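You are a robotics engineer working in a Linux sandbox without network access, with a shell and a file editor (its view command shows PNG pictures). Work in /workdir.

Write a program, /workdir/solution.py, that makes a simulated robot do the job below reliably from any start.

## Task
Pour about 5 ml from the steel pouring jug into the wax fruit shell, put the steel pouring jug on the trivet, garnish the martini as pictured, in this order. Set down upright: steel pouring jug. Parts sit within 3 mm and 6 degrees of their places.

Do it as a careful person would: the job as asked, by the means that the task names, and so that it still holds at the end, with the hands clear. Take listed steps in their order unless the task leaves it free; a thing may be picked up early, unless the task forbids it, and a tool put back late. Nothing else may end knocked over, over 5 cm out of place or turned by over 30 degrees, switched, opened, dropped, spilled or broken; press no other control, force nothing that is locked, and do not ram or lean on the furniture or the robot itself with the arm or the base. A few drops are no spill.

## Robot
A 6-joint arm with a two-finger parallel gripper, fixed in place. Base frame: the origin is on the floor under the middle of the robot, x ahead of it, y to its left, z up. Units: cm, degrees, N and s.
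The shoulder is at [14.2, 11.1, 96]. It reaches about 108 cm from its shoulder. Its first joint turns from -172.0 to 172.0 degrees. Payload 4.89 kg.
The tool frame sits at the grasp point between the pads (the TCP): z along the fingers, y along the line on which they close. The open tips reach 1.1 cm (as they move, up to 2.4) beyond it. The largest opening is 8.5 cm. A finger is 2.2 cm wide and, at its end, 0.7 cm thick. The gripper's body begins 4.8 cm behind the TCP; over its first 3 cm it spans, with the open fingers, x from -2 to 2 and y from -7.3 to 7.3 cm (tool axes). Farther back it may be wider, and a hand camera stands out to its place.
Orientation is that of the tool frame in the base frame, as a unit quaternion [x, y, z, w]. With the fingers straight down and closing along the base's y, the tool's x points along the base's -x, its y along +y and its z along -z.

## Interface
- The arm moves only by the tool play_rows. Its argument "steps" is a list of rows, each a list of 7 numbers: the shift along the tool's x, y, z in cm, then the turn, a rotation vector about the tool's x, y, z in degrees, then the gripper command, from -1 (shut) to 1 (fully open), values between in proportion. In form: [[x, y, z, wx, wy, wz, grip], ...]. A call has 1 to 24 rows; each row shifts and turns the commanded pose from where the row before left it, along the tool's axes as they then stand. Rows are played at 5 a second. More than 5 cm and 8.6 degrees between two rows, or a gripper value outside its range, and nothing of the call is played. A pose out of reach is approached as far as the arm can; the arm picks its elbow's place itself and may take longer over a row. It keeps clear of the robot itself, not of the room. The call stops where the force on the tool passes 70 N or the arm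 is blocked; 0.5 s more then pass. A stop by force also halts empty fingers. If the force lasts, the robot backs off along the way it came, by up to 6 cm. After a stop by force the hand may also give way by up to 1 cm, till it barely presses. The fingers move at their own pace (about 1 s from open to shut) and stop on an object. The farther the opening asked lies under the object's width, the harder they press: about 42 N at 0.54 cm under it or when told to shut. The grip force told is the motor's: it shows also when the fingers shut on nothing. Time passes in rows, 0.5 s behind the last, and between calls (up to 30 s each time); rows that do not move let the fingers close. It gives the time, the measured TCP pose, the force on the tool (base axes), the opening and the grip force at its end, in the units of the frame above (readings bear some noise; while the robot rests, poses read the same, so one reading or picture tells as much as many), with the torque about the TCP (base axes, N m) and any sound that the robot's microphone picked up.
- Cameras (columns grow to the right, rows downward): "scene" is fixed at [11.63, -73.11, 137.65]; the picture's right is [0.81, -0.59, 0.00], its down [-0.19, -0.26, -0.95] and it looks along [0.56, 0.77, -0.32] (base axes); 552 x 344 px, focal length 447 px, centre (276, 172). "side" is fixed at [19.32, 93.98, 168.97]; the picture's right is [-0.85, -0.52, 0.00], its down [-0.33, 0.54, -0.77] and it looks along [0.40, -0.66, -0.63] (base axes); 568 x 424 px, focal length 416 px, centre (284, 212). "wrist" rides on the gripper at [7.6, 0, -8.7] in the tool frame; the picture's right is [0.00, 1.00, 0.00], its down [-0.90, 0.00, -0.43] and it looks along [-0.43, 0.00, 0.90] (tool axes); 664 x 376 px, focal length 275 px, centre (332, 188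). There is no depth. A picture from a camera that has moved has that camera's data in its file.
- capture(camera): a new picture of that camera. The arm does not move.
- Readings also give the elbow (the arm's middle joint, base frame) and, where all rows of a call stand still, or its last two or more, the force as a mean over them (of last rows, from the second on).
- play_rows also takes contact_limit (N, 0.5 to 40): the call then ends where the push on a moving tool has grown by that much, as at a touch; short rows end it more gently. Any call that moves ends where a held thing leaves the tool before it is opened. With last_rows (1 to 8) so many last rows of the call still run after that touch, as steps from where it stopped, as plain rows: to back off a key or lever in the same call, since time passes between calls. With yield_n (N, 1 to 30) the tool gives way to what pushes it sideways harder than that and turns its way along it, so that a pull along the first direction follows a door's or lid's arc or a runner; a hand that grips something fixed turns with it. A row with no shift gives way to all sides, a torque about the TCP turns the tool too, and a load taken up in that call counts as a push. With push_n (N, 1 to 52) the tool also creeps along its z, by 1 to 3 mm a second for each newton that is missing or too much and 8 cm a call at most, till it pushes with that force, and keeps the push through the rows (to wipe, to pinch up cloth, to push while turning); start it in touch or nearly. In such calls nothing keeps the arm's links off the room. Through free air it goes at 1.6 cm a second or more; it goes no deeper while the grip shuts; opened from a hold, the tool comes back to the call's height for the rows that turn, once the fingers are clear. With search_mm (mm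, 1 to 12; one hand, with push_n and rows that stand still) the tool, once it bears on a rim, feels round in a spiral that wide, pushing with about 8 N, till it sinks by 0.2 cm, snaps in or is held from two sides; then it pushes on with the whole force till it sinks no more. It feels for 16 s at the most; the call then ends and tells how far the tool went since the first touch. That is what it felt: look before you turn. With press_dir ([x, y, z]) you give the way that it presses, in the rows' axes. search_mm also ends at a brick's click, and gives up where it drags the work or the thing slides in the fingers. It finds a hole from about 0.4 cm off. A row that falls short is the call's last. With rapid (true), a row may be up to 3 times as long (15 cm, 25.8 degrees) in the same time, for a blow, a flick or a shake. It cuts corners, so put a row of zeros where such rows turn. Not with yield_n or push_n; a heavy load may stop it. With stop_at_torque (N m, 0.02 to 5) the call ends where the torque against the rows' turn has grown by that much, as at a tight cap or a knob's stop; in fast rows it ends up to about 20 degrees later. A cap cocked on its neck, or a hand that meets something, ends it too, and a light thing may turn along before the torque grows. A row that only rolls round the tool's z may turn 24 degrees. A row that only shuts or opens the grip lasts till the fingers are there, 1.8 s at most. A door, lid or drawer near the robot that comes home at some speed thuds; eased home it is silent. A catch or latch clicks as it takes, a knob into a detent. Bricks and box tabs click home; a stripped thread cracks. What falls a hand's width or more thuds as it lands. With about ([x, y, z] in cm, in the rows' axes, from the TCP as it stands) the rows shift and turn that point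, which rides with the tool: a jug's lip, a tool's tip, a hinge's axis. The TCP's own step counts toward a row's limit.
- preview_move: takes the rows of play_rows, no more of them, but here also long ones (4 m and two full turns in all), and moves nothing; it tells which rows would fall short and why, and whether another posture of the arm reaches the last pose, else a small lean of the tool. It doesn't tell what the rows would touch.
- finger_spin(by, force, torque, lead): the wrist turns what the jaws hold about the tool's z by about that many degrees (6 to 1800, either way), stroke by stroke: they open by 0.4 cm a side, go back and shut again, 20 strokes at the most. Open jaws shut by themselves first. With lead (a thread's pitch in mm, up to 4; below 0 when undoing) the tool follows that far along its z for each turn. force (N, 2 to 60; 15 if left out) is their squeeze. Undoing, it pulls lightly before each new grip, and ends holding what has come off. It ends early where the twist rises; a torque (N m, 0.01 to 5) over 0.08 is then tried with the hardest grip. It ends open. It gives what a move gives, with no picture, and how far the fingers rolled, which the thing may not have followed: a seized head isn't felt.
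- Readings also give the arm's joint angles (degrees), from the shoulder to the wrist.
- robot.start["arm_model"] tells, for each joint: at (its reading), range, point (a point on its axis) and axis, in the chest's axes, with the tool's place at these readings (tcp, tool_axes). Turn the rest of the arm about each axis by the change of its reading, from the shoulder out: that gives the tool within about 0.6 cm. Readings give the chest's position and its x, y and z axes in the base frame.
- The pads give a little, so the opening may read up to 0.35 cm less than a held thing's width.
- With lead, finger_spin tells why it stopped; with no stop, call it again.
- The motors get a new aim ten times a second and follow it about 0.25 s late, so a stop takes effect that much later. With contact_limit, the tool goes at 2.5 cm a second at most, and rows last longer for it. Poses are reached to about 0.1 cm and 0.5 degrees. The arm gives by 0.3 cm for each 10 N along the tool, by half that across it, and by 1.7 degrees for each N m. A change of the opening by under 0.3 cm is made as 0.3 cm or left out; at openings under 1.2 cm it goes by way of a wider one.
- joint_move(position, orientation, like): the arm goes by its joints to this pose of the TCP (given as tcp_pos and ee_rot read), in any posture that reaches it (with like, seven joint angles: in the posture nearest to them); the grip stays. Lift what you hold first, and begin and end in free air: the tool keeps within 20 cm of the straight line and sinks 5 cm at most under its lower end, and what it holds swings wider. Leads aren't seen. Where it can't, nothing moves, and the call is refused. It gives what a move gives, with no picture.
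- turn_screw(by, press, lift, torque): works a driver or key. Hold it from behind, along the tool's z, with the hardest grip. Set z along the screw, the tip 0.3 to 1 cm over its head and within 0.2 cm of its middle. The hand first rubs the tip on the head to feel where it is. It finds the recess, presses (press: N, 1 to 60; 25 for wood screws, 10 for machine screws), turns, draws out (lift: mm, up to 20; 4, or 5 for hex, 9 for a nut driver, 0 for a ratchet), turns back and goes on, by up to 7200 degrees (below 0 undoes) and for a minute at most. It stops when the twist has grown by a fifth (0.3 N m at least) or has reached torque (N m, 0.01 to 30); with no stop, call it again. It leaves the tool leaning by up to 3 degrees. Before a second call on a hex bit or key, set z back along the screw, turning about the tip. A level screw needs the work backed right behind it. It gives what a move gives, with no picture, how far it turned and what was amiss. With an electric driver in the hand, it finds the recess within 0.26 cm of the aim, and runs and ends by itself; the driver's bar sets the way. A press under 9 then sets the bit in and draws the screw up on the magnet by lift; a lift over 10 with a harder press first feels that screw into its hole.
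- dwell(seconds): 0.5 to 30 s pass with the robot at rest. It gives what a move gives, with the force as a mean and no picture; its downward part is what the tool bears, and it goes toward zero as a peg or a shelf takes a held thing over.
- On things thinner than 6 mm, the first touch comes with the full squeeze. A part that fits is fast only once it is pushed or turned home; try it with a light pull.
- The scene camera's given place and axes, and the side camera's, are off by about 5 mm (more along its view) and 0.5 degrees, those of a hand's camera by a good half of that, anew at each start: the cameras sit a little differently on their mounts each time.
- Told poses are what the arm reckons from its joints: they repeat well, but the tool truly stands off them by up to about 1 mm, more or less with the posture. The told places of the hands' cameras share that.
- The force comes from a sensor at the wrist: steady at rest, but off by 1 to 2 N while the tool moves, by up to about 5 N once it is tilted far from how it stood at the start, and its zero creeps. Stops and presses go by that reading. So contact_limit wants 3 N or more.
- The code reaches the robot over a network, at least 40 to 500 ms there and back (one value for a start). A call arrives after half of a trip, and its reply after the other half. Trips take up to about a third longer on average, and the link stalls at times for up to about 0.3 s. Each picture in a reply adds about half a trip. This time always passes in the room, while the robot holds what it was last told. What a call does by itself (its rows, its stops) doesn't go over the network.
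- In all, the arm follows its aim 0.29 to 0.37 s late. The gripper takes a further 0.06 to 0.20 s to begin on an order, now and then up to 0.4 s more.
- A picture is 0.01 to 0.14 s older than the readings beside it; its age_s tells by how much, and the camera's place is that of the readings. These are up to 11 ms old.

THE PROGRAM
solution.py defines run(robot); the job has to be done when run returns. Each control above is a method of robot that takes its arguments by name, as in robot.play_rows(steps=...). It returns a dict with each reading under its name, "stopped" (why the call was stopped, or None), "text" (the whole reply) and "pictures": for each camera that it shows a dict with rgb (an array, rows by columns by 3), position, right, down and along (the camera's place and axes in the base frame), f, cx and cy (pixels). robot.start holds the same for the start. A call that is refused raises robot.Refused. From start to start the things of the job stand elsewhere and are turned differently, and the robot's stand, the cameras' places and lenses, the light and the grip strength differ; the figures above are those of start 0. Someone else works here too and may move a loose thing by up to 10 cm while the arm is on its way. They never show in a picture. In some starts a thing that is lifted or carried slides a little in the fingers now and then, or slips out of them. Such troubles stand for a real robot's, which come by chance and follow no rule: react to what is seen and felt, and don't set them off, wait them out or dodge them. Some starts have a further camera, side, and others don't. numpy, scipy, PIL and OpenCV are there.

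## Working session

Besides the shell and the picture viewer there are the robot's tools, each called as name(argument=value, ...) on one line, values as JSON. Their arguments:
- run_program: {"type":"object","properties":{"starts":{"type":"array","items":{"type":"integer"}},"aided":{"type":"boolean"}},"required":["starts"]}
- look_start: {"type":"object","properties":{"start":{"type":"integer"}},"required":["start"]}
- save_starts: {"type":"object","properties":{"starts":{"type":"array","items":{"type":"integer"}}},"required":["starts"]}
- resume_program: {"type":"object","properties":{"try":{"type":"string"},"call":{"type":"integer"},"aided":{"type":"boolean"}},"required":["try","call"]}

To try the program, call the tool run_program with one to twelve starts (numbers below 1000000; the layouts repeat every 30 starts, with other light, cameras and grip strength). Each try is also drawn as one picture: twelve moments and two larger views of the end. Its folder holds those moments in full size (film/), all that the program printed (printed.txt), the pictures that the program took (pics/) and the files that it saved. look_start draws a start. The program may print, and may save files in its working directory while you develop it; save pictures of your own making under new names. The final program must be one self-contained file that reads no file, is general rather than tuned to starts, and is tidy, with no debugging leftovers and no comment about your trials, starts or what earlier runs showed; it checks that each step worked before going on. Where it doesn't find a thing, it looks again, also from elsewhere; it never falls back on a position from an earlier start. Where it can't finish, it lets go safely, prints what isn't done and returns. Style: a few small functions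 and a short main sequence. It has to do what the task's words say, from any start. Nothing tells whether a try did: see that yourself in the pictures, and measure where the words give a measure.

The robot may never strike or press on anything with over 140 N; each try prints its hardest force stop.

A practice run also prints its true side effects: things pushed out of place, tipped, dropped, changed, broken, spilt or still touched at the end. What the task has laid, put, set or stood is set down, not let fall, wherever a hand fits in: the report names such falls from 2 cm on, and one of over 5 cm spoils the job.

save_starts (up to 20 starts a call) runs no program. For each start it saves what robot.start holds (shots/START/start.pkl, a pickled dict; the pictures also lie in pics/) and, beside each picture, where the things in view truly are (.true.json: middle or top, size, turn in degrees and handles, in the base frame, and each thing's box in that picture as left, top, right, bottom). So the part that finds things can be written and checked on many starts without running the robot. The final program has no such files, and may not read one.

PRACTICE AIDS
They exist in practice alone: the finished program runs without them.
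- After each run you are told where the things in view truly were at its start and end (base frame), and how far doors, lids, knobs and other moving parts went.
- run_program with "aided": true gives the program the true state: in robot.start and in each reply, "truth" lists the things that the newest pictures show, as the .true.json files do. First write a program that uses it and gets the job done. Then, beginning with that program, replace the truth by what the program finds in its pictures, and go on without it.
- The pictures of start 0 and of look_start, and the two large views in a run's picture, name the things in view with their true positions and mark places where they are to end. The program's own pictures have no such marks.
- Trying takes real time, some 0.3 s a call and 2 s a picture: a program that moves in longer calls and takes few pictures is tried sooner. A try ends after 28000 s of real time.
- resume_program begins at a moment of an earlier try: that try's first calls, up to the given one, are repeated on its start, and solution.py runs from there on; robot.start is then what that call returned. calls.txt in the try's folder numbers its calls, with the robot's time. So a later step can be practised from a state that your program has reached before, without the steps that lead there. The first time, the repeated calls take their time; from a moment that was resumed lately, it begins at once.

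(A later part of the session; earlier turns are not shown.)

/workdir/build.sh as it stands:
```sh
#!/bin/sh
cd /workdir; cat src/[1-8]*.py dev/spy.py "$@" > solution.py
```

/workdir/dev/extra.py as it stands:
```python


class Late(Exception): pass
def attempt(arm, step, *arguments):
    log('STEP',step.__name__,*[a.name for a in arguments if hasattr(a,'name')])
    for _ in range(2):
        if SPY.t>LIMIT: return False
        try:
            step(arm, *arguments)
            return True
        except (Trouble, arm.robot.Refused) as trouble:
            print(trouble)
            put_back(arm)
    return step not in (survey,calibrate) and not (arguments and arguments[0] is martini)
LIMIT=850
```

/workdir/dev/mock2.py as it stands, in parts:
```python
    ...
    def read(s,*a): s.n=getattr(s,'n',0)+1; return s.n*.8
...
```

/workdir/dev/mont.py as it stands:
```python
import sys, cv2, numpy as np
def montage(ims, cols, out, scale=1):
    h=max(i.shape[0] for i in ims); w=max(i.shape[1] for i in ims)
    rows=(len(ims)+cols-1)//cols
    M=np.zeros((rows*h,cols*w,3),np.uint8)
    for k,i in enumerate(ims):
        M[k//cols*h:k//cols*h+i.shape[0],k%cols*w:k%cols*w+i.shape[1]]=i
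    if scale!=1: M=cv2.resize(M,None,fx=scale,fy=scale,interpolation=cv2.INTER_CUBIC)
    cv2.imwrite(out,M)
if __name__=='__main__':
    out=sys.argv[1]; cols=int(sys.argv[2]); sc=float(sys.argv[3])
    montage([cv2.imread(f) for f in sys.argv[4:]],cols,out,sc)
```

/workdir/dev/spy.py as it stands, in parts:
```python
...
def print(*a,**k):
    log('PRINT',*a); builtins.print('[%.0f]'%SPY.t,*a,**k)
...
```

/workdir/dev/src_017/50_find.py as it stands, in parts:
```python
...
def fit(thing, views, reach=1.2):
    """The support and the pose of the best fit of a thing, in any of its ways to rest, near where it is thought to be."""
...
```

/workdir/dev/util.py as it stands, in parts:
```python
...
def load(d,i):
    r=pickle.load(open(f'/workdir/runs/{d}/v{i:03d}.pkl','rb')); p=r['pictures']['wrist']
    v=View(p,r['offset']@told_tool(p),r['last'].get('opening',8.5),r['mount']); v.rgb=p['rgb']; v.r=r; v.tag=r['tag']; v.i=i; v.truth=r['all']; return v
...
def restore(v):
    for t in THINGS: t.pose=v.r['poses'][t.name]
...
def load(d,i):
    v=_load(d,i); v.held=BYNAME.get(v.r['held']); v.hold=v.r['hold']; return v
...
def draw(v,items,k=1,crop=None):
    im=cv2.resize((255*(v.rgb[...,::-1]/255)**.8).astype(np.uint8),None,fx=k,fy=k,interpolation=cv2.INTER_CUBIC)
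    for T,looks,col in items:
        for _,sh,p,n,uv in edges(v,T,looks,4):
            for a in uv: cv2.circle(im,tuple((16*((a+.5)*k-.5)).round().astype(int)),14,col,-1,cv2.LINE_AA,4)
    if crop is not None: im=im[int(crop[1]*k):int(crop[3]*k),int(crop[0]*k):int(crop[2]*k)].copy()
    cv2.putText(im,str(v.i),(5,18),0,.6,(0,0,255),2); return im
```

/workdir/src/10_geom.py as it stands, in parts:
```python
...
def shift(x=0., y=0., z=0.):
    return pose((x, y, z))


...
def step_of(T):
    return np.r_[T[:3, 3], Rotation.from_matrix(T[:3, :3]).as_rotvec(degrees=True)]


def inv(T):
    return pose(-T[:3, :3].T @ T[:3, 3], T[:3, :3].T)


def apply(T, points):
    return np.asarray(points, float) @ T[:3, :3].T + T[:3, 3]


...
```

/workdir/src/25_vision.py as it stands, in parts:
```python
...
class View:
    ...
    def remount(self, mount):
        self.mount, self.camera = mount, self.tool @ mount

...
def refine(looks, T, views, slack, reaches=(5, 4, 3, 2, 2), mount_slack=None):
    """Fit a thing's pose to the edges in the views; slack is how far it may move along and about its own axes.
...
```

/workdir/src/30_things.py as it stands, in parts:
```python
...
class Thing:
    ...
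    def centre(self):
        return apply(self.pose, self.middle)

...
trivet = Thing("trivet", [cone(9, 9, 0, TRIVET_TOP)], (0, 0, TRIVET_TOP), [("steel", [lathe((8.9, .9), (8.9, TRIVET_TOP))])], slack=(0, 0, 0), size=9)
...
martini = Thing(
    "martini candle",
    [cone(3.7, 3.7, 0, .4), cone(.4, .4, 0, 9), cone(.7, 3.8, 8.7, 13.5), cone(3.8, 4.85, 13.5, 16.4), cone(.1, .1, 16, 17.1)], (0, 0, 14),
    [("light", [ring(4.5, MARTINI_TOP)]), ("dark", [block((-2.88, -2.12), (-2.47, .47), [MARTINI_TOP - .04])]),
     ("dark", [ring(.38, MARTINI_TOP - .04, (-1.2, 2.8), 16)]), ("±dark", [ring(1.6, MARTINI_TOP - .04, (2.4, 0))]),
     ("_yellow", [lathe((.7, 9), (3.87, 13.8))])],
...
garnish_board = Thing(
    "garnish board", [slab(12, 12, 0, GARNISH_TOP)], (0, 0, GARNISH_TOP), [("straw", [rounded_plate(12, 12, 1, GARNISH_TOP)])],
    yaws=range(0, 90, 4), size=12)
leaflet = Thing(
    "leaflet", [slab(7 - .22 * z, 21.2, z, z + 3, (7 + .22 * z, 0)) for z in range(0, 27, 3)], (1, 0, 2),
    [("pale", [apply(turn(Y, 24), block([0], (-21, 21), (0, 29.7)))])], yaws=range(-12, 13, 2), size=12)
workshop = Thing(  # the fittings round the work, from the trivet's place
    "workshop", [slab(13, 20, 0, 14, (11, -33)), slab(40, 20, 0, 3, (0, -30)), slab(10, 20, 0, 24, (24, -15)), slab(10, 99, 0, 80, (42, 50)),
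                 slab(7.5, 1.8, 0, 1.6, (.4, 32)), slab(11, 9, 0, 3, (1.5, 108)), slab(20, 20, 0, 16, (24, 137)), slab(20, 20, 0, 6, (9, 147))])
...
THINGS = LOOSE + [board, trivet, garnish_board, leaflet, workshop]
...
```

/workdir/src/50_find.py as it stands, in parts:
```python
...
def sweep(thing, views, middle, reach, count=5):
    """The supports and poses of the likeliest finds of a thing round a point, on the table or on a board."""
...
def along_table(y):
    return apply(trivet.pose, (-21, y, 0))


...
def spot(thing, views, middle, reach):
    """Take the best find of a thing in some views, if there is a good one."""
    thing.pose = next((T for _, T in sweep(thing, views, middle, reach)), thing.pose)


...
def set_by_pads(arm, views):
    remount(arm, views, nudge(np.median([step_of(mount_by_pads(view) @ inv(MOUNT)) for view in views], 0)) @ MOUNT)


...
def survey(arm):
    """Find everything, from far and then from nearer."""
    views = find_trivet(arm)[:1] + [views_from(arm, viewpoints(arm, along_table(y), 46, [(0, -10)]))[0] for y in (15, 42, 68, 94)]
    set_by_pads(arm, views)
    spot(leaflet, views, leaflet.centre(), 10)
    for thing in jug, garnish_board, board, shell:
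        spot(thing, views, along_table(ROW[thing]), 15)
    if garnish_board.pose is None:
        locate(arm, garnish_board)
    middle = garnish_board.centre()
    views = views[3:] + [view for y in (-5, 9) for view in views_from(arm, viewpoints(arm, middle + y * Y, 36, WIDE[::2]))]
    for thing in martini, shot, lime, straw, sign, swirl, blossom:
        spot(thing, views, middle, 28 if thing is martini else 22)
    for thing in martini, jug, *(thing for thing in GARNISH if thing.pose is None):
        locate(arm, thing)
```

```bash
cd /workdir && cat > dev/c11.py <<'E'
exec(open('dev/util.py').read())
np.set_printoptions(precision=2,suppress=True)
for d in sys.argv[1:]:
    for t in THINGS: t.seated=False; t.place=None
    V=[load(d,i) for i in range(1,16)]
    print(d,[(v.i,v.tag) for v in V if not v.tag.startswith('survey/locate')])
    class A: pass
    a=A(); set_by_pads(a,V[:6]); remount(a,V,a.mount)
    truth=load(d,40).truth; truth={**truth,**V[-1].truth}
    def log(*x):
        if x[0]=='sweep': print('  ',*x[1:],'true',truth.get(x[1],{}).get('centre'),'%.0fs'%(time.time()-t0))
    t0=time.time()
    s,T=sweep(trivet,V[:2],np.array([76,-28,0]),30)[0]; trivet.pose, workshop.pose, leaflet.pose = T, T, T @ shift(-4, 63)
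    W=V[:1]+V[2:6]
    spot(leaflet,W,leaflet.centre(),10)
    for th in jug,garnish_board,board,shell: spot(th,W,along_table(ROW[th]),15)
    m=garnish_board.centre()
    for th in martini, shot, lime, straw, sign, swirl, blossom: spot(th,V[4:10],m,28 if th is martini else 22)
E
(OMP_NUM_THREADS=1 python dev/c11.py 017_start0 > /tmp/a 2>&1 & OMP_NUM_THREADS=1 python dev/c11.py 017_start4 > /tmp/b 2>&1; wait); cat /tmp/a /tmp/b | sed 's/  */ /g;s/\[ /[/g;s/\b0\././g'
```

```text
017_start0 [(1, 'survey'), (2, 'survey'), (3, 'survey'), (4, 'survey'), (5, 'survey'), (6, 'survey'), (7, 'survey'), (8, 'survey'), (9, 'survey'), (10, 'survey')]
 trivet [.92 86.13 -29.56 91.8 ] [.92 86.13 -29.56 91.8 ] true None 0s
 leaflet [.54 82.47 36.44 92. ] [.54 82.48 36.44 92. ] true None 1s
 steel pouring jug [.53 64.21 -10.31 105.5 ] [.53 64.21 -10.31 105.5 ] true [66.4, -9.8, 97.8] 5s
 garnish board [.78 65.89 52.98 91.4 ] [.78 65.89 52.98 91.4 ] true [65.8, 53.2, 90.7] 6s
 serving board [.7 63.48 20.32 91.8 ] [.7 63.48 20.32 91.8 ] true [63.7, 20.5, 90.9] 13s
 wax fruit shell [.78 63.22 5.23 92. ] [.17 74.12 18.28 93.8 ] true [63.3, 5.3, 91.1] 16s
 martini candle [.6 70.6 62.38 105.4 ] [.6 70.6 62.38 105.4 ] true [70.6, 62.6, 99.9] 39s
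 shot glass candle [.68 68.39 43.16 95.9 ] [.67 68.39 43.16 95.9 ] true [68.3, 43.2, 95.6] 49s
 wax lime slice [.85 59.28 62.41 92.4 ] [.85 59.28 62.41 92.4 ] true [59.2, 62.5, 92.4] 58s
 striped wax straw [.67 73.91 44.19 95.2 ] [.3 48.84 47.2 89.92] true [73.9, 44.3, 94.2] 68s
 name sign [.72 57.12 46.95 92.9 ] [.46 51.51 58.27 91.09] true [57.0, 47.1, 92.4] 82s
 wax cream swirl [.76 60.78 47.23 92.4 ] [.34 56.03 64. 90.96] true [60.7, 47.3, 92.4] 100s
 wax jasmine blossom [.66 50.59 60.38 91.33] [.26 50.18 59.38 92.6 ] true [51.4, 60.9, 91.0] 146s
017_start4 [(1, 'survey'), (2, 'survey'), (3, 'survey'), (4, 'survey'), (5, 'survey'), (6, 'survey'), (7, 'survey'), (8, 'survey'), (9, 'survey'), (10, 'survey')]
 trivet [.93 66.69 -34.32 91.8 ] [.2 105.93 -22.76 91.8 ] true None 0s
 leaflet [.62 63.59 31.87 92. ] [.62 63.59 31.87 92. ] true None 1s
 steel pouring jug [.6 45.74 -19.14 105.5 ] [.28 55.91 -28.49 105.5 ] true [43.7, -19.9, 97.8] 4s
 garnish board [.9 46. 48.93 91.4 ] [.9 46. 48.93 91.4 ] true [46.0, 48.8, 90.7] 5s
 serving board [.62 44.89 17.55 91.8 ] [.62 44.89 17.55 91.8 ] true [44.9, 17.3, 90.9] 10s
 wax fruit shell [.91 47.96 -1.83 92. ] [.19 55.11 15.7 93.8 ] true [47.8, -2.0, 91.1] 12s
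 martini candle [.22 53.92 76.68 95.71] [.18 64.73 43.01 104. ] true [53.2, 72.4, 94.2] 28s
 shot glass candle [.71 41.04 30.1 91.99] [.52 41.11 32.44 91.4 ] true [41.1, 30.2, 92.0] 36s
 wax lime slice [.82 39.29 58.12 92.4 ] [.15 56.13 41.15 92.4 ] true [39.4, 58.0, 92.4] 44s
 striped wax straw [.67 54.24 40.18 95.2 ] [.31 52.9 72.24 95. ] true [54.3, 40.0, 94.2] 55s
 name sign [.75 37.37 42.65 92.9 ] [.48 55.2 74.67 92.5 ] true [37.3, 42.6, 92.4] 66s
 wax cream swirl [.87 47.71 38.25 92.4 ] [.41 40.5 61.76 92.41] true [47.7, 38.1, 92.4] 84s
 wax jasmine blossom [.73 40.76 61.45 92.27] [.27 52.41 72.2 93.94] true [40.2, 61.6, 91.5] 130s
```

```bash
cd /workdir && cat > dev/c11.py <<'E'
exec(open('dev/util.py').read())
np.set_printoptions(precision=2,suppress=True)
d='017_start4'
V=[load(d,i) for i in range(5,11)]
w=load(d,30); restore(w); T=martini.pose; print(step_of(T),martini.centre())
for th in (martini,shot,lime,straw,sign,swirl,blossom): th.pose=None
for v in V: v.remount(w.mount)
log=print
print(refine(martini.side_looks,T,V,[.4,.4,.4,6,6,0])[0])
print([refine(martini.side_looks,T,[v],[.1,.1,.1,1,1,0])[0] for v in V])
for st in .39,.56:
  s,P=fit(martini,apply(T,martini.middle),V,st); print(s,step_of(inv(T)@P))
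r=sweep(martini,V,garnish_board.centre(),28)
montage([draw(v,[(T,martini.side_looks,(0,255,0))],.8) for v in V],3,'dev/m.png',1)
E
python dev/c11.py
```

```text
[ 52.61  64.15  93.95 -65.3   67.65  68.02] [53.29 78.11 94.72]
0.6804407678649459
[0.0, np.float64(0.49836961204005825), np.float64(0.5102407728753439), np.float64(0.45620859902480554), np.float64(0.3310625224277891), np.float64(0.608946341753006)]
0.6544563535863245 [ 0.6  -0.06  0.26 -0.5  -2.11  1.02]
0.6611760435501733 [ 0.89 -0.13  0.33 -0.8  -3.23  1.04]
sweep martini candle [ 0.22 54.27 76.88 96.33] [  0.18  64.74  43.02 104.  ]
```

View /workdir/dev/m.png

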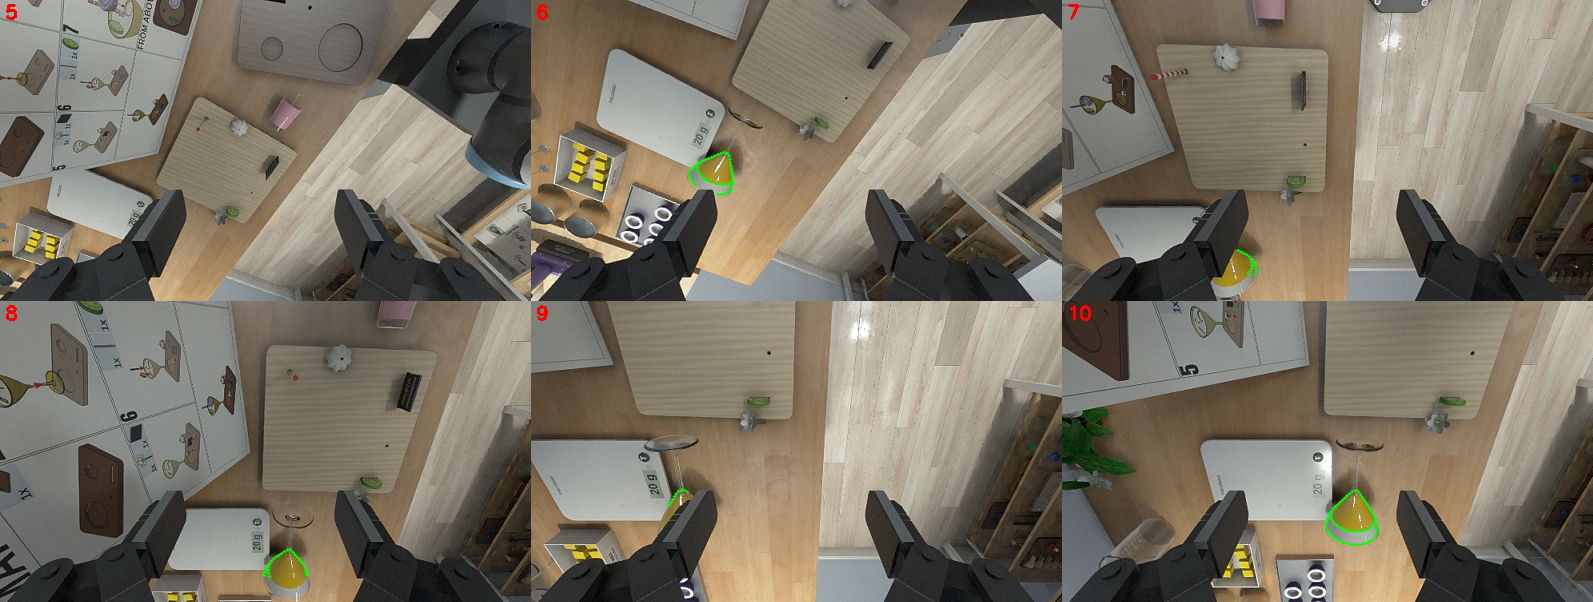

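```bash
cd /workdir && sed -i 's/middle, 28 if thing is martini else 22)/middle, 35 if thing is martini else 22)/' src/50_find.py && ./build.sh dev/extra.py && python -c "import ast;ast.parse(open('solution.py').read())" && rm -rf dev/src_019 && cp -r src dev/src_019
```

```text
(no output)
```

run_program(starts=[0,1,2,5,7,9,13,14,15,17,26,27], aided=true)

```text
start 0: the program ran to its end; ended at 861 s after 539 calls; force stops 0; side effects: none; picture: runs/019_start0/film.png
truly, at the start (base frame, cm): steel pouring jug middle [66.4, -9.8, 97.8], turned -167.0 degrees; wax fruit shell middle [63.3, 5.3, 91.1], turned -75.0 degrees; trivet top [86.5, -29.5, 91.8], turned -90.0 degrees; serving board middle [63.7, 20.5, 90.9], turned -157.0 degrees; martini candle middle [70.6, 62.6, 99.9], turned 78.0 degrees; shot glass candle middle [68.3, 43.2, 95.6], turned -48.0 degrees; wax cream swirl middle [60.7, 47.3, 92.4], turned -26.0 degrees; name sign middle [57.0, 47.1, 92.4], turned -93.0 degrees; wax jasmine blossom middle [51.4, 60.9, 91.0], turned -121.0 degrees; wax lime slice middle [59.2, 62.5, 92.4], turned -93.0 degrees; striped wax straw middle [73.9, 44.3, 94.2], turned -93.0 degrees
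truly, at the end (base frame, cm): steel pouring jug middle [84.4, -29.9, 99.6], turned 13.0 degrees; wax fruit shell middle [63.4, 5.3, 91.1], turned -75.0 degrees; trivet top [86.5, -29.5, 91.8], turned -90.0 degrees; serving board middle [63.7, 20.5, 90.9], turned -157.0 degrees; martini candle middle [69.7, 21.7, 99.8], turned -159.0 degrees; shot glass candle middle [59.4, 15.4, 95.3], turned -40.0 degrees; wax cream swirl middle [59.4, 15.5, 97.8], turned -46.0 degrees; name sign middle [55.2, 21.6, 92.8], turned -157.0 degrees; wax jasmine blossom middle [61.4, 23.8, 92.6], turned -38.0 degrees; wax lime slice middle [71.7, 23.6, 108.2], turned -160.0 degrees; striped wax straw middle [71.9, 19.6, 109.3], turned -133.0 degrees; waxy teaspoon middle [87.1, 2.5, 90.7], turned -1.0 degrees; martini leaflet middle [91.0, 37.0, 103.3], turned -87.0 degrees; trivet middle [86.5, -29.5, 90.9], turned -90.0 degrees
truly, parts that move: kitchen scale tare button slides from 0 (shut) to 2 (open) mm: -0 at the start, -0 to -0 on the way, -0 at the end; hot plate dial turns from 0 (shut) to 240 (open) degrees: 0 at the start, 0 to 0 on the way, 0 at the end
[839] the wax fruit shell does not go in
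[861] Not done: placing the wax fruit shell

start 1: the program ran to its end; ended at 452 s after 232 calls; force stops 0; side effects: none; picture: runs/019_start1/film.png
truly, at the start (base frame, cm): steel pouring jug middle [54.0, -4.1, 97.8], turned 115.0 degrees; wax fruit shell middle [55.5, 13.3, 91.1], turned -104.0 degrees; trivet top [76.5, -19.5, 91.8], turned -90.0 degrees; serving board middle [54.1, 35.6, 90.9], turned 171.0 degrees; martini candle middle [62.7, 70.0, 99.9], turned -4.0 degrees; shot glass candle middle [51.5, 50.9, 95.6], turned -137.0 degrees; wax cream swirl middle [52.9, 59.4, 92.4], turned -110.0 degrees; name sign middle [46.6, 56.3, 92.4], turned -96.0 degrees; wax jasmine blossom middle [47.5, 65.2, 92.3], turned -96.0 degrees; wax lime slice middle [49.7, 71.6, 92.4], turned -96.0 degrees; striped wax straw middle [63.4, 52.6, 94.2], turned -96.0 degrees; waxy teaspoon middle [77.1, 12.5, 90.7], turned -1.0 degrees; trivet middle [76.5, -19.5, 90.9], turned -90.0 degrees
truly, at the end (base frame, cm): steel pouring jug middle [75.1, -21.1, 99.6], turned 45.0 degrees; wax fruit shell middle [55.5, 13.3, 91.1], turned -104.0 degrees; trivet top [76.5, -19.5, 91.8], turned -90.0 degrees; serving board middle [54.1, 35.6, 90.9], turned 171.0 degrees; martini candle middle [62.7, 69.7, 99.9], turned -5.0 degrees; shot glass candle middle [51.5, 50.9, 95.6], turned -137.0 degrees; wax cream swirl middle [52.9, 59.4, 92.4], turned -110.0 degrees; name sign middle [46.6, 56.3, 92.4], turned -96.0 degrees; wax jasmine blossom middle [47.5, 65.2, 92.3], turned -96.0 degrees; wax lime slice middle [49.7, 71.6, 92.4], turned -96.0 degrees; striped wax straw middle [63.4, 52.6, 94.2], turned -96.0 degrees
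truly, parts that move: hot plate dial turns from 0 (shut) to 240 (open) degrees: 0 at the start, 0 to 0 on the way, 0 at the end; kitchen scale tare button slides from 0 (shut) to 2 (open) mm: -0 at the start, -0 to -0 on the way, -0 at the end; garland stem turns from 0 (shut) to 70 (open) degrees: 0 at the start, 0 to 0 on the way, 0 at the end
[328] the serving board is not where it was
[414] the serving board is not where it was
[452] Not done: placing the martini candle, placing the shot glass candle, placing the wax cream swirl, placing the wax jasmine blossom, placing the name sign, placing the striped wax straw, placing the wax lime slice, placing the wax fruit shell

start 2: the program ran to its end; ended at 1035 s after 576 calls; force stops 0; side effects: none; picture: runs/019_start2/film.png
truly, at the start (base frame, cm): steel pouring jug middle [63.6, -21.1, 97.8], turned 32.0 degrees; wax fruit shell middle [62.8, 0.3, 91.1], turned -73.0 degrees; trivet top [86.5, -34.5, 91.8], turned -90.0 degrees; serving board middle [63.4, 18.1, 90.9], turned -97.0 degrees; martini candle middle [72.1, 50.3, 99.9], turned 79.0 degrees; shot glass candle middle [62.8, 50.6, 95.6], turned 86.0 degrees; wax cream swirl middle [73.1, 41.6, 92.4], turned 83.0 degrees; name sign middle [56.7, 41.3, 92.4], turned -93.0 degrees; wax jasmine blossom middle [57.2, 50.3, 92.3], turned -93.0 degrees; wax lime slice middle [59.1, 56.7, 92.4], turned -93.0 degrees; striped wax straw middle [73.5, 38.3, 94.2], turned -93.0 degrees; garnish board middle [65.6, 47.3, 90.7], turned -93.0 degrees
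truly, at the end (base frame, cm): steel pouring jug middle [84.5, -35.0, 99.6], turned 14.0 degrees; wax fruit shell middle [62.8, 0.3, 91.1], turned -73.0 degrees; trivet top [86.5, -34.5, 91.8], turned -90.0 degrees; serving board middle [63.4, 18.1, 90.9], turned -97.0 degrees; martini candle middle [65.4, 23.9, 99.8], turned -97.0 degrees; shot glass candle middle [65.6, 11.8, 95.3], turned 54.0 degrees; wax cream swirl middle [65.6, 11.7, 97.8], turned 91.0 degrees; name sign middle [56.7, 41.2, 92.4], turned -93.0 degrees; wax jasmine blossom middle [59.3, 17.8, 92.6], turned -96.0 degrees; wax lime slice middle [59.1, 56.7, 92.4], turned -93.0 degrees; striped wax straw middle [73.5, 38.3, 94.2], turned -93.0 degrees; garnish board middle [65.6, 47.2, 90.7], turned -93.0 degrees; martini leaflet middle [91.5, 34.6, 103.3], turned -87.0 degrees; kitchen scale tare button middle [79.4, 67.5, 91.9], slid to -0.0 (shut 0.0, open 0.2)
truly, parts that move: kitchen scale tare button slides from 0 (shut) to 2 (open) mm: -0 at the start, -0 to -0 on the way, -0 at the end; hot plate dial turns from 0 (shut) to 240 (open) degrees: 0 at the start, 0 to 0 on the way, 0 at the end
[710] the wax jasmine blossom does not go in
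[1013] the name sign does not go in
[1035] Not done: placing the name sign, placing the striped wax straw, placing the wax lime slice, placing the wax fruit shell

start 5: the program ran to its end; ended at 889 s after 495 calls; force stops 0; side effects: none; picture: runs/019_start5/film.png
truly, at the start (base frame, cm): steel pouring jug middle [51.6, 1.4, 97.8], turned -45.0 degrees; wax fruit shell middle [49.6, 14.8, 91.1], turned -90.0 degrees; trivet top [71.5, -19.5, 91.8], turned -90.0 degrees; serving board middle [52.9, 35.0, 90.9], turned -103.0 degrees; martini candle middle [62.2, 75.2, 99.9], turned -81.0 degrees; shot glass candle middle [47.9, 52.5, 95.6], turned 171.0 degrees; wax cream swirl middle [48.5, 65.9, 92.4], turned 101.0 degrees; name sign middle [42.5, 57.5, 92.4], turned -90.0 degrees; wax jasmine blossom middle [38.7, 68.9, 92.0], turned 41.0 degrees; wax lime slice middle [44.0, 73.0, 92.4], turned -90.0 degrees; striped wax straw middle [59.5, 55.5, 94.2], turned -90.0 degrees
truly, at the end (base frame, cm): steel pouring jug middle [69.9, -20.9, 99.6], turned 46.0 degrees; wax fruit shell middle [49.6, 14.8, 91.1], turned -90.0 degrees; trivet top [71.5, -19.5, 91.8], turned -90.0 degrees; serving board middle [52.9, 35.0, 90.9], turned -103.0 degrees; martini candle middle [55.3, 40.7, 99.8], turned -102.0 degrees; shot glass candle middle [54.5, 28.5, 95.3], turned 147.0 degrees; wax cream swirl middle [54.4, 28.5, 97.8], turned 46.0 degrees; name sign middle [47.1, 28.6, 92.8], turned -103.0 degrees; wax jasmine blossom middle [48.8, 35.0, 92.6], turned 17.0 degrees; wax lime slice middle [44.0, 73.0, 92.4], turned -90.0 degrees; striped wax straw middle [59.4, 55.4, 94.2], turned -90.0 degrees; martini leaflet middle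 [77.6, 40.7, 103.3], turned -94.0 degrees; waxy teaspoon middle [72.1, 12.5, 90.7], turned -1.0 degrees; garnish board middle [51.0, 64.0, 90.7], turned -90.0 degrees
truly, parts that move: hot plate dial turns from 0 (shut) to 240 (open) degrees: 0 at the start, 0 to 0 on the way, 0 at the end; kitchen scale tare button slides from 0 (shut) to 2 (open) mm: -0 at the start, -0 to -0 on the way, -0 at the end; garland stem turns from 0 (shut) to 70 (open) degrees: -0.5 at the start, -0.5 to 0 on the way, 0 at the end; thermometer needle turns from -45 (shut) to 225 (open) degrees: 0 at the start, 0 to 0 on the way, 0 at the end; garland stem turns from 0 (shut) to 70 (open) degrees: 0 at the start, 0 to 0 on the way, 0 at the end; garland stem turns from 0 (shut) to 70 (open) degrees: -0.1 at the start, -0.1 to -0.1 on the way, -0.1 at the end
[286] the steel pouring jug has slid in the fingers
[889] Not done: placing the striped wax straw, placing the wax lime slice, placing the wax fruit shell

start 7: the program ran to its end; ended at 478 s after 244 calls; force stops 0; side effects: none; picture: runs/019_start7/film.png
truly, at the start (base frame, cm): steel pouring jug middle [68.3, -9.8, 97.8], turned -6.0 degrees; wax fruit shell middle [66.8, 6.9, 91.1], turned -93.0 degrees; trivet top [86.5, -29.5, 91.8], turned -90.0 degrees; serving board middle [64.6, 30.0, 90.9], turned 166.0 degrees; martini candle middle [72.6, 76.3, 94.2], turned 21.0 degrees; shot glass candle middle [73.5, 52.9, 95.6], turned 73.0 degrees; wax cream swirl middle [52.5, 64.3, 91.7], turned 151.0 degrees; name sign middle [57.5, 47.5, 92.4], turned -90.0 degrees; wax jasmine blossom middle [51.9, 50.5, 91.0], turned -80.0 degrees; wax lime slice middle [59.0, 63.0, 92.4], turned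 -90.0 degrees; striped wax straw middle [74.5, 45.5, 94.2], turned -90.0 degrees
truly, at the end (base frame, cm): steel pouring jug middle [84.5, -30.0, 99.6], turned 13.0 degrees; wax fruit shell middle [66.8, 6.9, 91.1], turned -93.0 degrees; trivet top [86.5, -29.5, 91.8], turned -90.0 degrees; serving board middle [64.6, 30.0, 90.9], turned 166.0 degrees; martini candle middle [72.7, 76.3, 94.2], turned 22.0 degrees; shot glass candle middle [73.5, 52.9, 95.6], turned 73.0 degrees; wax cream swirl middle [59.5, -17.6, 91.0], turned 49.0 degrees; name sign middle [57.5, 47.5, 92.4], turned -90.0 degrees; wax jasmine blossom middle [51.9, 50.5, 91.0], turned -80.0 degrees; wax lime slice middle [59.0, 63.0, 92.4], turned -90.0 degrees; striped wax straw middle [74.5, 45.5, 94.2], turned -90.0 degrees
truly, parts that move: kitchen scale tare button slides from 0 (shut) to 2 (open) mm: -0 at the start, -0 to -0 on the way, -0 at the end; hot plate dial turns from 0 (shut) to 240 (open) degrees: 0 at the start, 0 to 0 on the way, 0 at the end
[399] the martini candle has slipped in the fingers
[448] the martini candle has slipped in the fingers
[478] Not done: placing the martini candle, placing the shot glass candle, placing the wax cream swirl, placing the wax jasmine blossom, placing the name sign, placing the striped wax straw, placing the wax lime slice, placing the wax fruit shell

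start 9: the program ran to its end; ended at 892 s after 500 calls; force stops 0; side effects: none; picture: runs/019_start9/film.png
truly, at the start (base frame, cm): steel pouring jug middle [57.5, -19.8, 97.8], turned 31.0 degrees; wax fruit shell middle [52.9, -6.1, 91.1], turned -114.0 degrees; trivet top [76.5, -39.5, 91.8], turned -90.0 degrees; serving board middle [50.8, 15.7, 90.9], turned -80.0 degrees; martini candle middle [62.1, 67.4, 94.2], turned -9.0 degrees; shot glass candle middle [62.9, 41.7, 95.6], turned 105.0 degrees; wax cream swirl middle [51.7, 43.3, 92.4], turned -8.0 degrees; name sign middle [46.7, 39.4, 92.4], turned -93.0 degrees; wax jasmine blossom middle [43.7, 52.1, 91.5], turned -114.0 degrees; wax lime slice middle [49.0, 54.8, 92.4], turned -93.0 degrees; striped wax straw middle [63.6, 36.6, 94.2], turned -93.0 degrees; garnish board middle [55.5, 45.5, 90.7], turned -93.0 degrees
truly, at the end (base frame, cm): steel pouring jug middle [75.5, -41.3, 99.6], turned 62.0 degrees; wax fruit shell middle [52.9, -6.1, 91.1], turned -114.0 degrees; trivet top [76.5, -39.5, 91.8], turned -90.0 degrees; serving board middle [50.8, 15.7, 90.9], turned -80.0 degrees; martini candle middle [50.8, 21.8, 99.8], turned -79.0 degrees; shot glass candle middle [54.8, 10.4, 95.3], turned 55.0 degrees; wax cream swirl middle [54.9, 10.3, 97.8], turned -15.0 degrees; name sign middle [48.0, 7.6, 92.8], turned -79.0 degrees; wax jasmine blossom middle [47.0, 14.1, 92.6], turned -137.0 degrees; wax lime slice middle [49.0, 54.8, 92.4], turned -93.0 degrees; striped wax straw middle [53.4, 23.5, 109.3], turned -112.0 degrees; garnish board middle [55.6, 45.5, 90.7], turned -93.0 degrees; martini leaflet middle [82.8, 30.5, 103.3], turned -88.0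 degrees
truly, parts that move: kitchen scale tare button slides from 0 (shut) to 2 (open) mm: -0 at the start, -0 to -0 on the way, -0 at the end; hot plate dial turns from 0 (shut) to 240 (open) degrees: 0 at the start, 0 to 0 on the way, 0 at the end
[892] Not done: placing the wax lime slice, placing the wax fruit shell

start 13: the program ran to its end; ended at 1121 s after 624 calls; force stops 0; side effects: none; picture: runs/019_start13/film.png
truly, at the start (base frame, cm): steel pouring jug middle [51.3, -1.8, 97.8], turned -33.0 degrees; wax fruit shell middle [58.0, 12.8, 91.1], turned -99.0 degrees; trivet top [76.5, -19.5, 91.8], turned -90.0 degrees; serving board middle [53.4, 33.8, 90.9], turned -59.0 degrees; martini candle middle [61.9, 66.8, 99.9], turned -60.0 degrees; shot glass candle middle [56.0, 55.5, 95.6], turned -90.0 degrees; wax cream swirl middle [53.2, 77.3, 91.7], turned 114.0 degrees; name sign middle [47.5, 57.5, 92.4], turned -90.0 degrees; wax jasmine blossom middle [47.5, 66.5, 92.3], turned -90.0 degrees; wax lime slice middle [49.0, 73.0, 92.4], turned -90.0 degrees; striped wax straw middle [64.5, 55.5, 94.2], turned -90.0 degrees
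truly, at the end (base frame, cm): steel pouring jug middle [75.5, -21.4, 99.6], turned 60.0 degrees; wax fruit shell middle [58.0, 12.8, 91.1], turned -99.0 degrees; trivet top [76.5, -19.5, 91.8], turned -90.0 degrees; serving board middle [53.4, 33.8, 90.9], turned -59.0 degrees; martini candle middle [51.3, 39.4, 99.8], turned -58.0 degrees; shot glass candle middle [59.1, 30.2, 95.3], turned -98.0 degrees; wax cream swirl middle [59.1, 30.1, 97.8], turned 15.0 degrees; name sign middle [47.5, 57.5, 92.4], turned -90.0 degrees; wax jasmine blossom middle [47.9, 66.2, 92.4], turned -73.0 degrees; wax lime slice middle [49.0, 73.0, 92.4], turned -90.0 degrees; garnish board middle [56.0, 64.0, 90.7], turned -90.0 degrees; kitchen scale tare button middle [69.4, 82.5, 91.9], slid to -0.0 (shut 0.0, open 0.2); martini leaflet middle [80.5, 50.6, 103.3], turned -92.0 degrees; kitchen scale middle [78.0, 88.0, 90.9], turned -90.0 degrees
truly, parts that move: hot plate dial turns from 0 (shut) to 240 (open) degrees: 0 at the start, 0 to 0 on the way, 0 at the end; kitchen scale tare button slides from 0 (shut) to 2 (open) mm: -0 at the start, -0 to -0 on the way, -0 at the end; garland stem turns from 0 (shut) to 70 (open) degrees: 0 at the start, 0 to 0 on the way, 0 at the end
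[111] the serving board is not where it was
[644] the wax cream swirl did not come up
[1093] the wax jasmine blossom does not go in
[1121] Not done: placing the wax jasmine blossom, placing the name sign, placing the striped wax straw, placing the wax lime slice, placing the wax fruit shell

start 14: the program ran to its end; ended at 1041 s after 614 calls; force stops 0; side effects: none; picture: runs/019_start14/film.png
truly, at the start (base frame, cm): steel pouring jug middle [62.1, -17.2, 97.8], turned 61.0 degrees; wax fruit shell middle [61.9, -2.6, 91.1], turned -104.0 degrees; trivet top [81.5, -34.5, 91.8], turned -90.0 degrees; serving board middle [60.2, 19.1, 90.9], turned -66.0 degrees; martini candle middle [71.7, 60.1, 99.9], turned -1.0 degrees; shot glass candle middle [64.6, 41.1, 95.6], turned -14.0 degrees; wax cream swirl middle [59.5, 47.8, 92.4], turned -90.0 degrees; name sign middle [52.8, 42.4, 92.4], turned -90.0 degrees; wax jasmine blossom middle [62.3, 62.9, 91.0], turned 18.0 degrees; wax lime slice middle [54.2, 57.9, 92.4], turned -90.0 degrees; striped wax straw middle [69.8, 40.6, 94.2], turned -90.0 degrees
truly, at the end (base frame, cm): steel pouring jug middle [79.4, -35.1, 99.6], turned 13.0 degrees; wax fruit shell middle [60.0, 22.9, 108.0], turned -52.0 degrees; trivet top [81.5, -34.5, 91.8], turned -90.0 degrees; serving board middle [60.2, 19.1, 90.9], turned -66.0 degrees; martini candle middle [59.0, 25.1, 99.8], turned -64.0 degrees; shot glass candle middle [65.4, 14.8, 95.3], turned -82.0 degrees; wax cream swirl middle [65.4, 14.8, 97.8], turned -91.0 degrees; name sign middle [59.4, 10.6, 92.8], turned 114.0 degrees; wax jasmine blossom middle [57.0, 16.8, 92.6], turned -64.0 degrees; wax lime slice middle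 [57.1, 27.0, 108.2], turned -66.0 degrees; striped wax straw middle [60.9, 27.5, 109.3], turned -111.0 degrees; martini leaflet middle [86.3, 30.1, 103.3], turned -93.0 degrees; garnish board middle [61.3, 49.0, 90.7], turned -89.0 degrees; waxy teaspoon middle [82.1, -2.5, 90.7], turned -1.0 degrees; cardboard wick holder middle [105.8, 38.4, 106.6], turned -90.0 degrees; cocktail glass candle middle [105.6, 38.3, 100.3], turned -90.0 degrees
truly, parts that move: kitchen scale tare button slides from 0 (shut) to 2 (open) mm: -0 at the start, -0 to -0 on the way, -0 at the end; hot plate dial turns from 0 (shut) to 240 (open) degrees: 0 at the start, 0 to 0 on the way, 0 at the end
[629] the name sign did not come up
[1041] Done.

start 15: the program ran to its end; ended at 896 s after 498 calls; force stops 0; side effects: none; picture: runs/019_start15/film.png
truly, at the start (base frame, cm): steel pouring jug middle [54.5, -14.6, 97.8], turned 73.0 degrees; wax fruit shell middle [54.7, -1.7, 91.1], turned -90.0 degrees; trivet top [71.5, -34.5, 91.8], turned -90.0 degrees; serving board middle [51.8, 18.2, 90.9], turned 108.0 degrees; martini candle middle [57.2, 52.9, 99.9], turned -136.0 degrees; shot glass candle middle [53.0, 41.2, 95.6], turned 84.0 degrees; wax cream swirl middle [59.4, 35.7, 91.8], turned 27.0 degrees; name sign middle [42.4, 42.4, 92.4], turned -90.0 degrees; wax jasmine blossom middle [37.1, 41.6, 91.0], turned 147.0 degrees; wax lime slice middle [44.0, 57.9, 92.4], turned -90.0 degrees; striped wax straw middle [59.4, 40.3, 94.2], turned -90.0 degrees
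truly, at the end (base frame, cm): steel pouring jug middle [70.1, -36.2, 99.6], turned 46.0 degrees; wax fruit shell middle [54.7, -1.7, 91.1], turned -90.0 degrees; trivet top [71.5, -34.5, 91.8], turned -90.0 degrees; serving board middle [51.8, 18.2, 90.9], turned 109.0 degrees; martini candle middle [52.6, 12.1, 99.8], turned 111.0 degrees; shot glass candle middle [47.0, 22.9, 95.3], turned 107.0 degrees; wax cream swirl middle [46.9, 22.9, 97.8], turned 76.0 degrees; name sign middle [53.4, 26.6, 92.8], turned -72.0 degrees; wax jasmine blossom middle [55.4, 20.2, 92.6], turned 168.0 degrees; wax lime slice middle [44.0, 57.9, 92.4], turned -90.0 degrees; striped wax straw middle [50.5, 9.9, 109.3], turned -100.0 degrees; martini leaflet middle [76.4, 29.1, 103.3], turned -90.0 degrees; waxy teaspoon middle [72.1, -2.5, 90.7], turned -1.0 degrees; garnish board middle [51.0, 48.9, 90.7], turned -90.0 degrees
truly, parts that move: kitchen scale tare button slides from 0 (shut) to 2 (open) mm: -0 at the start, -0 to -0 on the way, -0 at the end; hot plate dial turns from 0 (shut) to 240 (open) degrees: 0 at the start, 0 to 0 on the way, 0 at the end; garland stem turns from 0 (shut) to 70 (open) degrees: 0 at the start, 0 to 0.6 on the way, 0.6 at the end
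[896] Not done: placing the wax lime slice, placing the wax fruit shell

start 17: the program ran to its end; ended at 943 s after 462 calls; force stops 0; side effects: none; picture: runs/019_start17/film.png
truly, at the start (base frame, cm): steel pouring jug middle [53.0, -4.7, 97.8], turned -15.0 degrees; wax fruit shell middle [47.6, 13.2, 91.1], turned -79.0 degrees; trivet top [71.5, -24.5, 91.8], turned -90.0 degrees; serving board middle [48.9, 32.9, 90.9], turned -10.0 degrees; martini candle middle [45.6, 80.1, 94.2], turned -126.0 degrees; shot glass candle middle [48.5, 49.6, 95.6], turned -112.0 degrees; wax cream swirl middle [37.1, 48.1, 91.8], turned 38.0 degrees; name sign middle [41.8, 51.6, 92.4], turned -93.0 degrees; wax jasmine blossom middle [42.3, 60.6, 92.3], turned -93.0 degrees; wax lime slice middle [44.1, 67.0, 92.4], turned -93.0 degrees; striped wax straw middle [58.7, 48.7, 94.2], turned -93.0 degrees; waxy teaspoon middle [72.1, 7.5, 90.7], turned -1.0 degrees
truly, at the end (base frame, cm): steel pouring jug middle [70.5, -26.6, 99.6], turned 59.0 degrees; wax fruit shell middle [47.6, 13.2, 91.1], turned -79.0 degrees; trivet top [71.5, -24.5, 91.8], turned -90.0 degrees; serving board middle [48.9, 32.9, 90.9], turned -10.0 degrees; martini candle middle [43.2, 35.1, 99.8], turned -9.0 degrees; shot glass candle middle [55.3, 34.8, 95.3], turned -122.0 degrees; wax cream swirl middle [55.3, 34.7, 97.8], turned 0.0 degrees; name sign middle [41.8, 51.6, 92.4], turned -93.0 degrees; wax jasmine blossom middle [42.3, 60.5, 92.3], turned -93.0 degrees; wax lime slice middle [44.1, 67.0, 92.4], turned -93.0 degrees; striped wax straw middle [58.7, 48.7, 94.2], turned -93.0 degrees; garnish board middle [50.6, 57.6, 90.7], turned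 -93.0 degrees; kitchen scale tare button middle [64.4, 77.5, 91.9], slid to -0.0 (shut 0.0, open 0.2); kitchen scale middle [73.0, 83.0, 90.9], turned -90.0 degrees; martini leaflet middle [77.3, 34.6, 103.3], turned -93.0 degrees
truly, parts that move: hot plate dial turns from 0 (shut) to 240 (open) degrees: 0 at the start, 0 to 0 on the way, 0 at the end; kitchen scale tare button slides from 0 (shut) to 2 (open) mm: -0 at the start, -0 to -0 on the way, -0 at the end; garland stem turns from 0 (shut) to 70 (open) degrees: 0 at the start, 0 to 0 on the way, 0 at the end
[915] the wax jasmine blossom does not go in
[943] Not done: placing the wax jasmine blossom, placing the name sign, placing the striped wax straw, placing the wax lime slice, placing the wax fruit shell

start 26: the program ran to its end; ended at 1138 s after 508 calls; force stops 0; side effects: none; picture: runs/019_start26/film.png
truly, at the start (base frame, cm): steel pouring jug middle [57.5, -8.7, 97.8], turned -12.0 degrees; wax fruit shell middle [54.7, 5.5, 91.1], turned -95.0 degrees; trivet top [76.5, -29.5, 91.8], turned -90.0 degrees; serving board middle [55.0, 22.8, 90.9], turned -75.0 degrees; martini candle middle [60.5, 63.6, 99.9], turned 73.0 degrees; shot glass candle middle [65.2, 35.7, 92.0], turned -179.0 degrees; wax cream swirl middle [50.5, 40.6, 91.7], turned -119.0 degrees; name sign middle [47.5, 47.5, 92.4], turned -90.0 degrees; wax jasmine blossom middle [41.7, 63.8, 91.0], turned 70.0 degrees; wax lime slice middle [49.0, 63.0, 92.4], turned -90.0 degrees; striped wax straw middle [64.5, 45.5, 94.2], turned -90.0 degrees
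truly, at the end (base frame, cm): steel pouring jug middle [75.0, -31.0, 99.6], turned 45.0 degrees; wax fruit shell middle [54.7, 5.5, 91.1], turned -95.0 degrees; trivet top [76.5, -29.5, 91.8], turned -90.0 degrees; serving board middle [55.0, 22.8, 90.9], turned -75.0 degrees; martini candle middle [54.5, 28.8, 99.8], turned -75.0 degrees; shot glass candle middle [59.5, 17.8, 95.3], turned -140.0 degrees; wax cream swirl middle [59.4, 17.8, 97.8], turned 165.0 degrees; name sign middle [47.5, 47.6, 92.4], turned -90.0 degrees; wax jasmine blossom middle [51.3, 20.9, 92.6], turned -75.0 degrees; wax lime slice middle [49.0, 63.0, 92.4], turned -90.0 degrees; striped wax straw middle [64.5, 45.5, 94.2], turned -90.0 degrees; garnish board middle [56.0, 54.0, 90.7], turned -90.0 degrees; martini leaflet middle [83.2, 37.2, 103.3], turned -89.0 degrees; kitchen scale tare button middle [69.4, 72.5, 91.9], slid to -0.0 (shut 0.0, open 0.2)
truly, parts that move: kitchen scale tare button slides from 0 (shut) to 2 (open) mm: -0 at the start, -0 to -0 on the way, -0 at the end; hot plate dial turns from 0 (shut) to 240 (open) degrees: 0 at the start, 0 to 0 on the way, 0 at the end; garland stem turns from 0 (shut) to 70 (open) degrees: 0 at the start, 0 to 0 on the way, 0 at the end
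[1110] the name sign does not go in
[1138] Not done: placing the name sign, placing the striped wax straw, placing the wax lime slice, placing the wax fruit shell

start 27: the program ran to its end; ended at 487 s after 202 calls; force stops 0; side effects: none; picture: runs/019_start27/film.png
truly, at the start (base frame, cm): steel pouring jug middle [69.5, -8.5, 97.8], turned -161.0 degrees; wax fruit shell middle [64.4, 4.2, 91.1], turned -79.0 degrees; trivet top [81.5, -29.5, 91.8], turned -90.0 degrees; serving board middle [64.7, 21.8, 90.9], turned 98.0 degrees; martini candle middle [67.1, 77.0, 94.2], turned 178.0 degrees; shot glass candle middle [52.3, 57.3, 95.6], turned 88.0 degrees; wax cream swirl middle [66.1, 52.5, 92.4], turned 45.0 degrees; name sign middle [52.5, 47.5, 92.4], turned -90.0 degrees; wax jasmine blossom middle [46.9, 47.2, 91.0], turned 23.0 degrees; wax lime slice middle [54.0, 63.0, 92.4], turned -90.0 degrees; striped wax straw middle [69.5, 45.5, 94.2], turned -90.0 degrees
truly, at the end (base frame, cm): steel pouring jug middle [79.7, -30.5, 99.6], turned 29.0 degrees; wax fruit shell middle [64.4, 4.2, 91.1], turned -79.0 degrees; trivet top [81.5, -29.5, 91.8], turned -90.0 degrees; serving board middle [64.7, 21.8, 90.9], turned 98.0 degrees; martini candle middle [67.2, 77.2, 94.2], turned 179.0 degrees; shot glass candle middle [52.3, 57.3, 95.6], turned 88.0 degrees; wax cream swirl middle [66.1, 52.5, 92.4], turned 45.0 degrees; name sign middle [52.5, 47.5, 92.4], turned -90.0 degrees; wax jasmine blossom middle [46.9, 47.2, 91.0], turned 23.0 degrees; wax lime slice middle [54.0, 63.0, 92.4], turned -90.0 degrees; striped wax straw middle [69.5, 45.5, 94.2], turned -90.0 degrees
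truly, parts that move: kitchen scale tare button slides from 0 (shut) to 2 (open) mm: -0 at the start, -0 to -0 on the way, -0 at the end; hot plate dial turns from 0 (shut) to 240 (open) degrees: 0 at the start, 0 to 0 on the way, 0 at the end; thermometer needle turns from -45 (shut) to 225 (open) degrees: 0 at the start, 0 to 0 on the way, 0 at the end; garland stem turns from 0 (shut) to 70 (open) degrees: 0.6 at the start, 0 to 0.6 on the way, 0 at the end
[373] the martini candle has slipped in the fingers
[440] the martini candle has slipped in the fingers
[486] Not done: placing the martini candle, placing the shot glass candle, placing the wax cream swirl, placing the wax jasmine blossom, placing the name sign, placing the striped wax straw, placing the wax lime slice, placing the wax fruit shell
```

```bash
cd /workdir && cat > dev/sm.py <<'E'
import sys,re,glob
N={'steel pouring jug':'jug','wax fruit shell':'shell','martini candle':'martini','shot glass candle':'shot','wax cream swirl':'swirl','wax jasmine blossom':'blossom','name sign':'sign','wax lime slice':'lime','striped wax straw':'straw','serving board':'board'}
for d in sorted(glob.glob(f'/workdir/runs/{sys.argv[1]}_start*'),key=lambda s:int(s.split('start')[-1])):
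    if len(sys.argv)>2 and d.split('start')[-1] not in sys.argv[2:]: continue
    out=d.split('_')[-1][5:]+':'; pk=0; nod=None
    for l in open(d+'/log.txt'):
        for a,b in N.items(): l=l.replace(a,b)
        w=l.split()
        if w[3]!='lowered' and pk: out+=' p%d'%pk; pk=0
        if w[3]=='STEP': out+=(' %sml'%nod if nod else '')+(' |%s %s'%(w[0],w[-1]) if w[4]!='stand_up' else ''); nod=None
        elif w[3]=='lowered': pk+=1
        elif w[3]=='nod': nod=w[-1]
        elif w[3]=='PRINT' and w[4]!='Not': out+=' !'+' '.join(w[5:])
        elif w[3]=='STOP': out+=' STOP'
        elif w[3]=='sweep' and int(w[0])>150: out+=' sw'
    print(out,'end',w[0])
E
python dev/sm.py 019
```

```text
0: |0 survey |80 calibrate |107 pour 4.74ml |229 park_jug p1 |255 martini p1 |312 shot p7 |388 swirl p1 |428 blossom p1 |481 sign p1 |519 straw p1 |560 lime p1 |605 shell p36 !shell does not go in |861 clear_away end 861
1: |0 survey |87 calibrate |119 pour 4.63ml |251 park_jug p1 |277 martini !board is not where it was !board is not where it was |448 clear_away end 452
2: |0 survey |86 calibrate |117 pour 4.97ml |226 park_jug p1 |250 martini p8 |348 shot sw p1 |404 swirl p1 |448 blossom p35 !blossom does not go in p1 |776 sign p35 !sign does not go in |1035 clear_away end 1035
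5: |0 survey |91 calibrate |123 pour !jug has slid in the fingers 4.97ml |522 park_jug p1 |546 martini p8 |644 shot p1 |693 swirl p1 |747 blossom p8 |848 sign p1 |889 straw |889 clear_away end 889
7: |0 survey |142 calibrate |173 pour 5.31ml |300 park_jug p1 p1 |374 martini !martini has slipped in the fingers !martini has slipped in the fingers |475 clear_away end 478
9: |0 survey |94 calibrate |128 pour 5.54ml |267 park_jug p1 |294 martini p8 p2 p3 |516 shot p7 |602 swirl p1 |654 blossom p7 |758 sign p7 |843 straw p1 |892 lime |892 clear_away end 892
13: |0 survey |81 calibrate !board is not where it was |140 pour 4.74ml |250 park_jug p1 p1 |322 martini p22 p3 |554 shot p5 |620 swirl STOP !swirl did not come up sw sw sw sw sw sw sw p1 |815 blossom p35 !blossom does not go in |1121 clear_away end 1121
14: |0 survey |140 calibrate |168 pour 5.31ml |303 park_jug p1 |332 martini p3 p2 |453 shot p1 |501 swirl p1 |555 blossom p1 |606 sign STOP !sign did not come up p5 |704 straw p5 |778 lime p1 |824 shell p29 |1041 clear_away ! end 1041
15: |0 survey |89 calibrate |123 pour 6.01ml |264 park_jug p1 p1 |336 martini p7 |439 shot p35 |694 swirl p1 |749 blossom p1 |804 sign p1 |849 straw p1 |896 lime |896 clear_away end 896
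17: |0 survey |92 calibrate |126 pour 5.66ml |249 park_jug p1 p1 |328 martini p1 p11 |526 shot p1 |569 swirl p1 |622 blossom p35 !blossom does not go in |943 clear_away end 943
26: |0 survey sw |193 calibrate |232 pour 4.86ml |373 park_jug p1 p1 p1 |509 martini p2 |594 shot p1 |654 swirl p1 |717 blossom p3 |807 sign p36 !sign does not go in |1138 clear_away end 1138
27: |0 survey |135 calibrate |171 pour 4.74ml |310 park_jug p1 |341 martini !martini has slipped in the fingers !martini has slipped in the fingers |483 clear_away end 486
```

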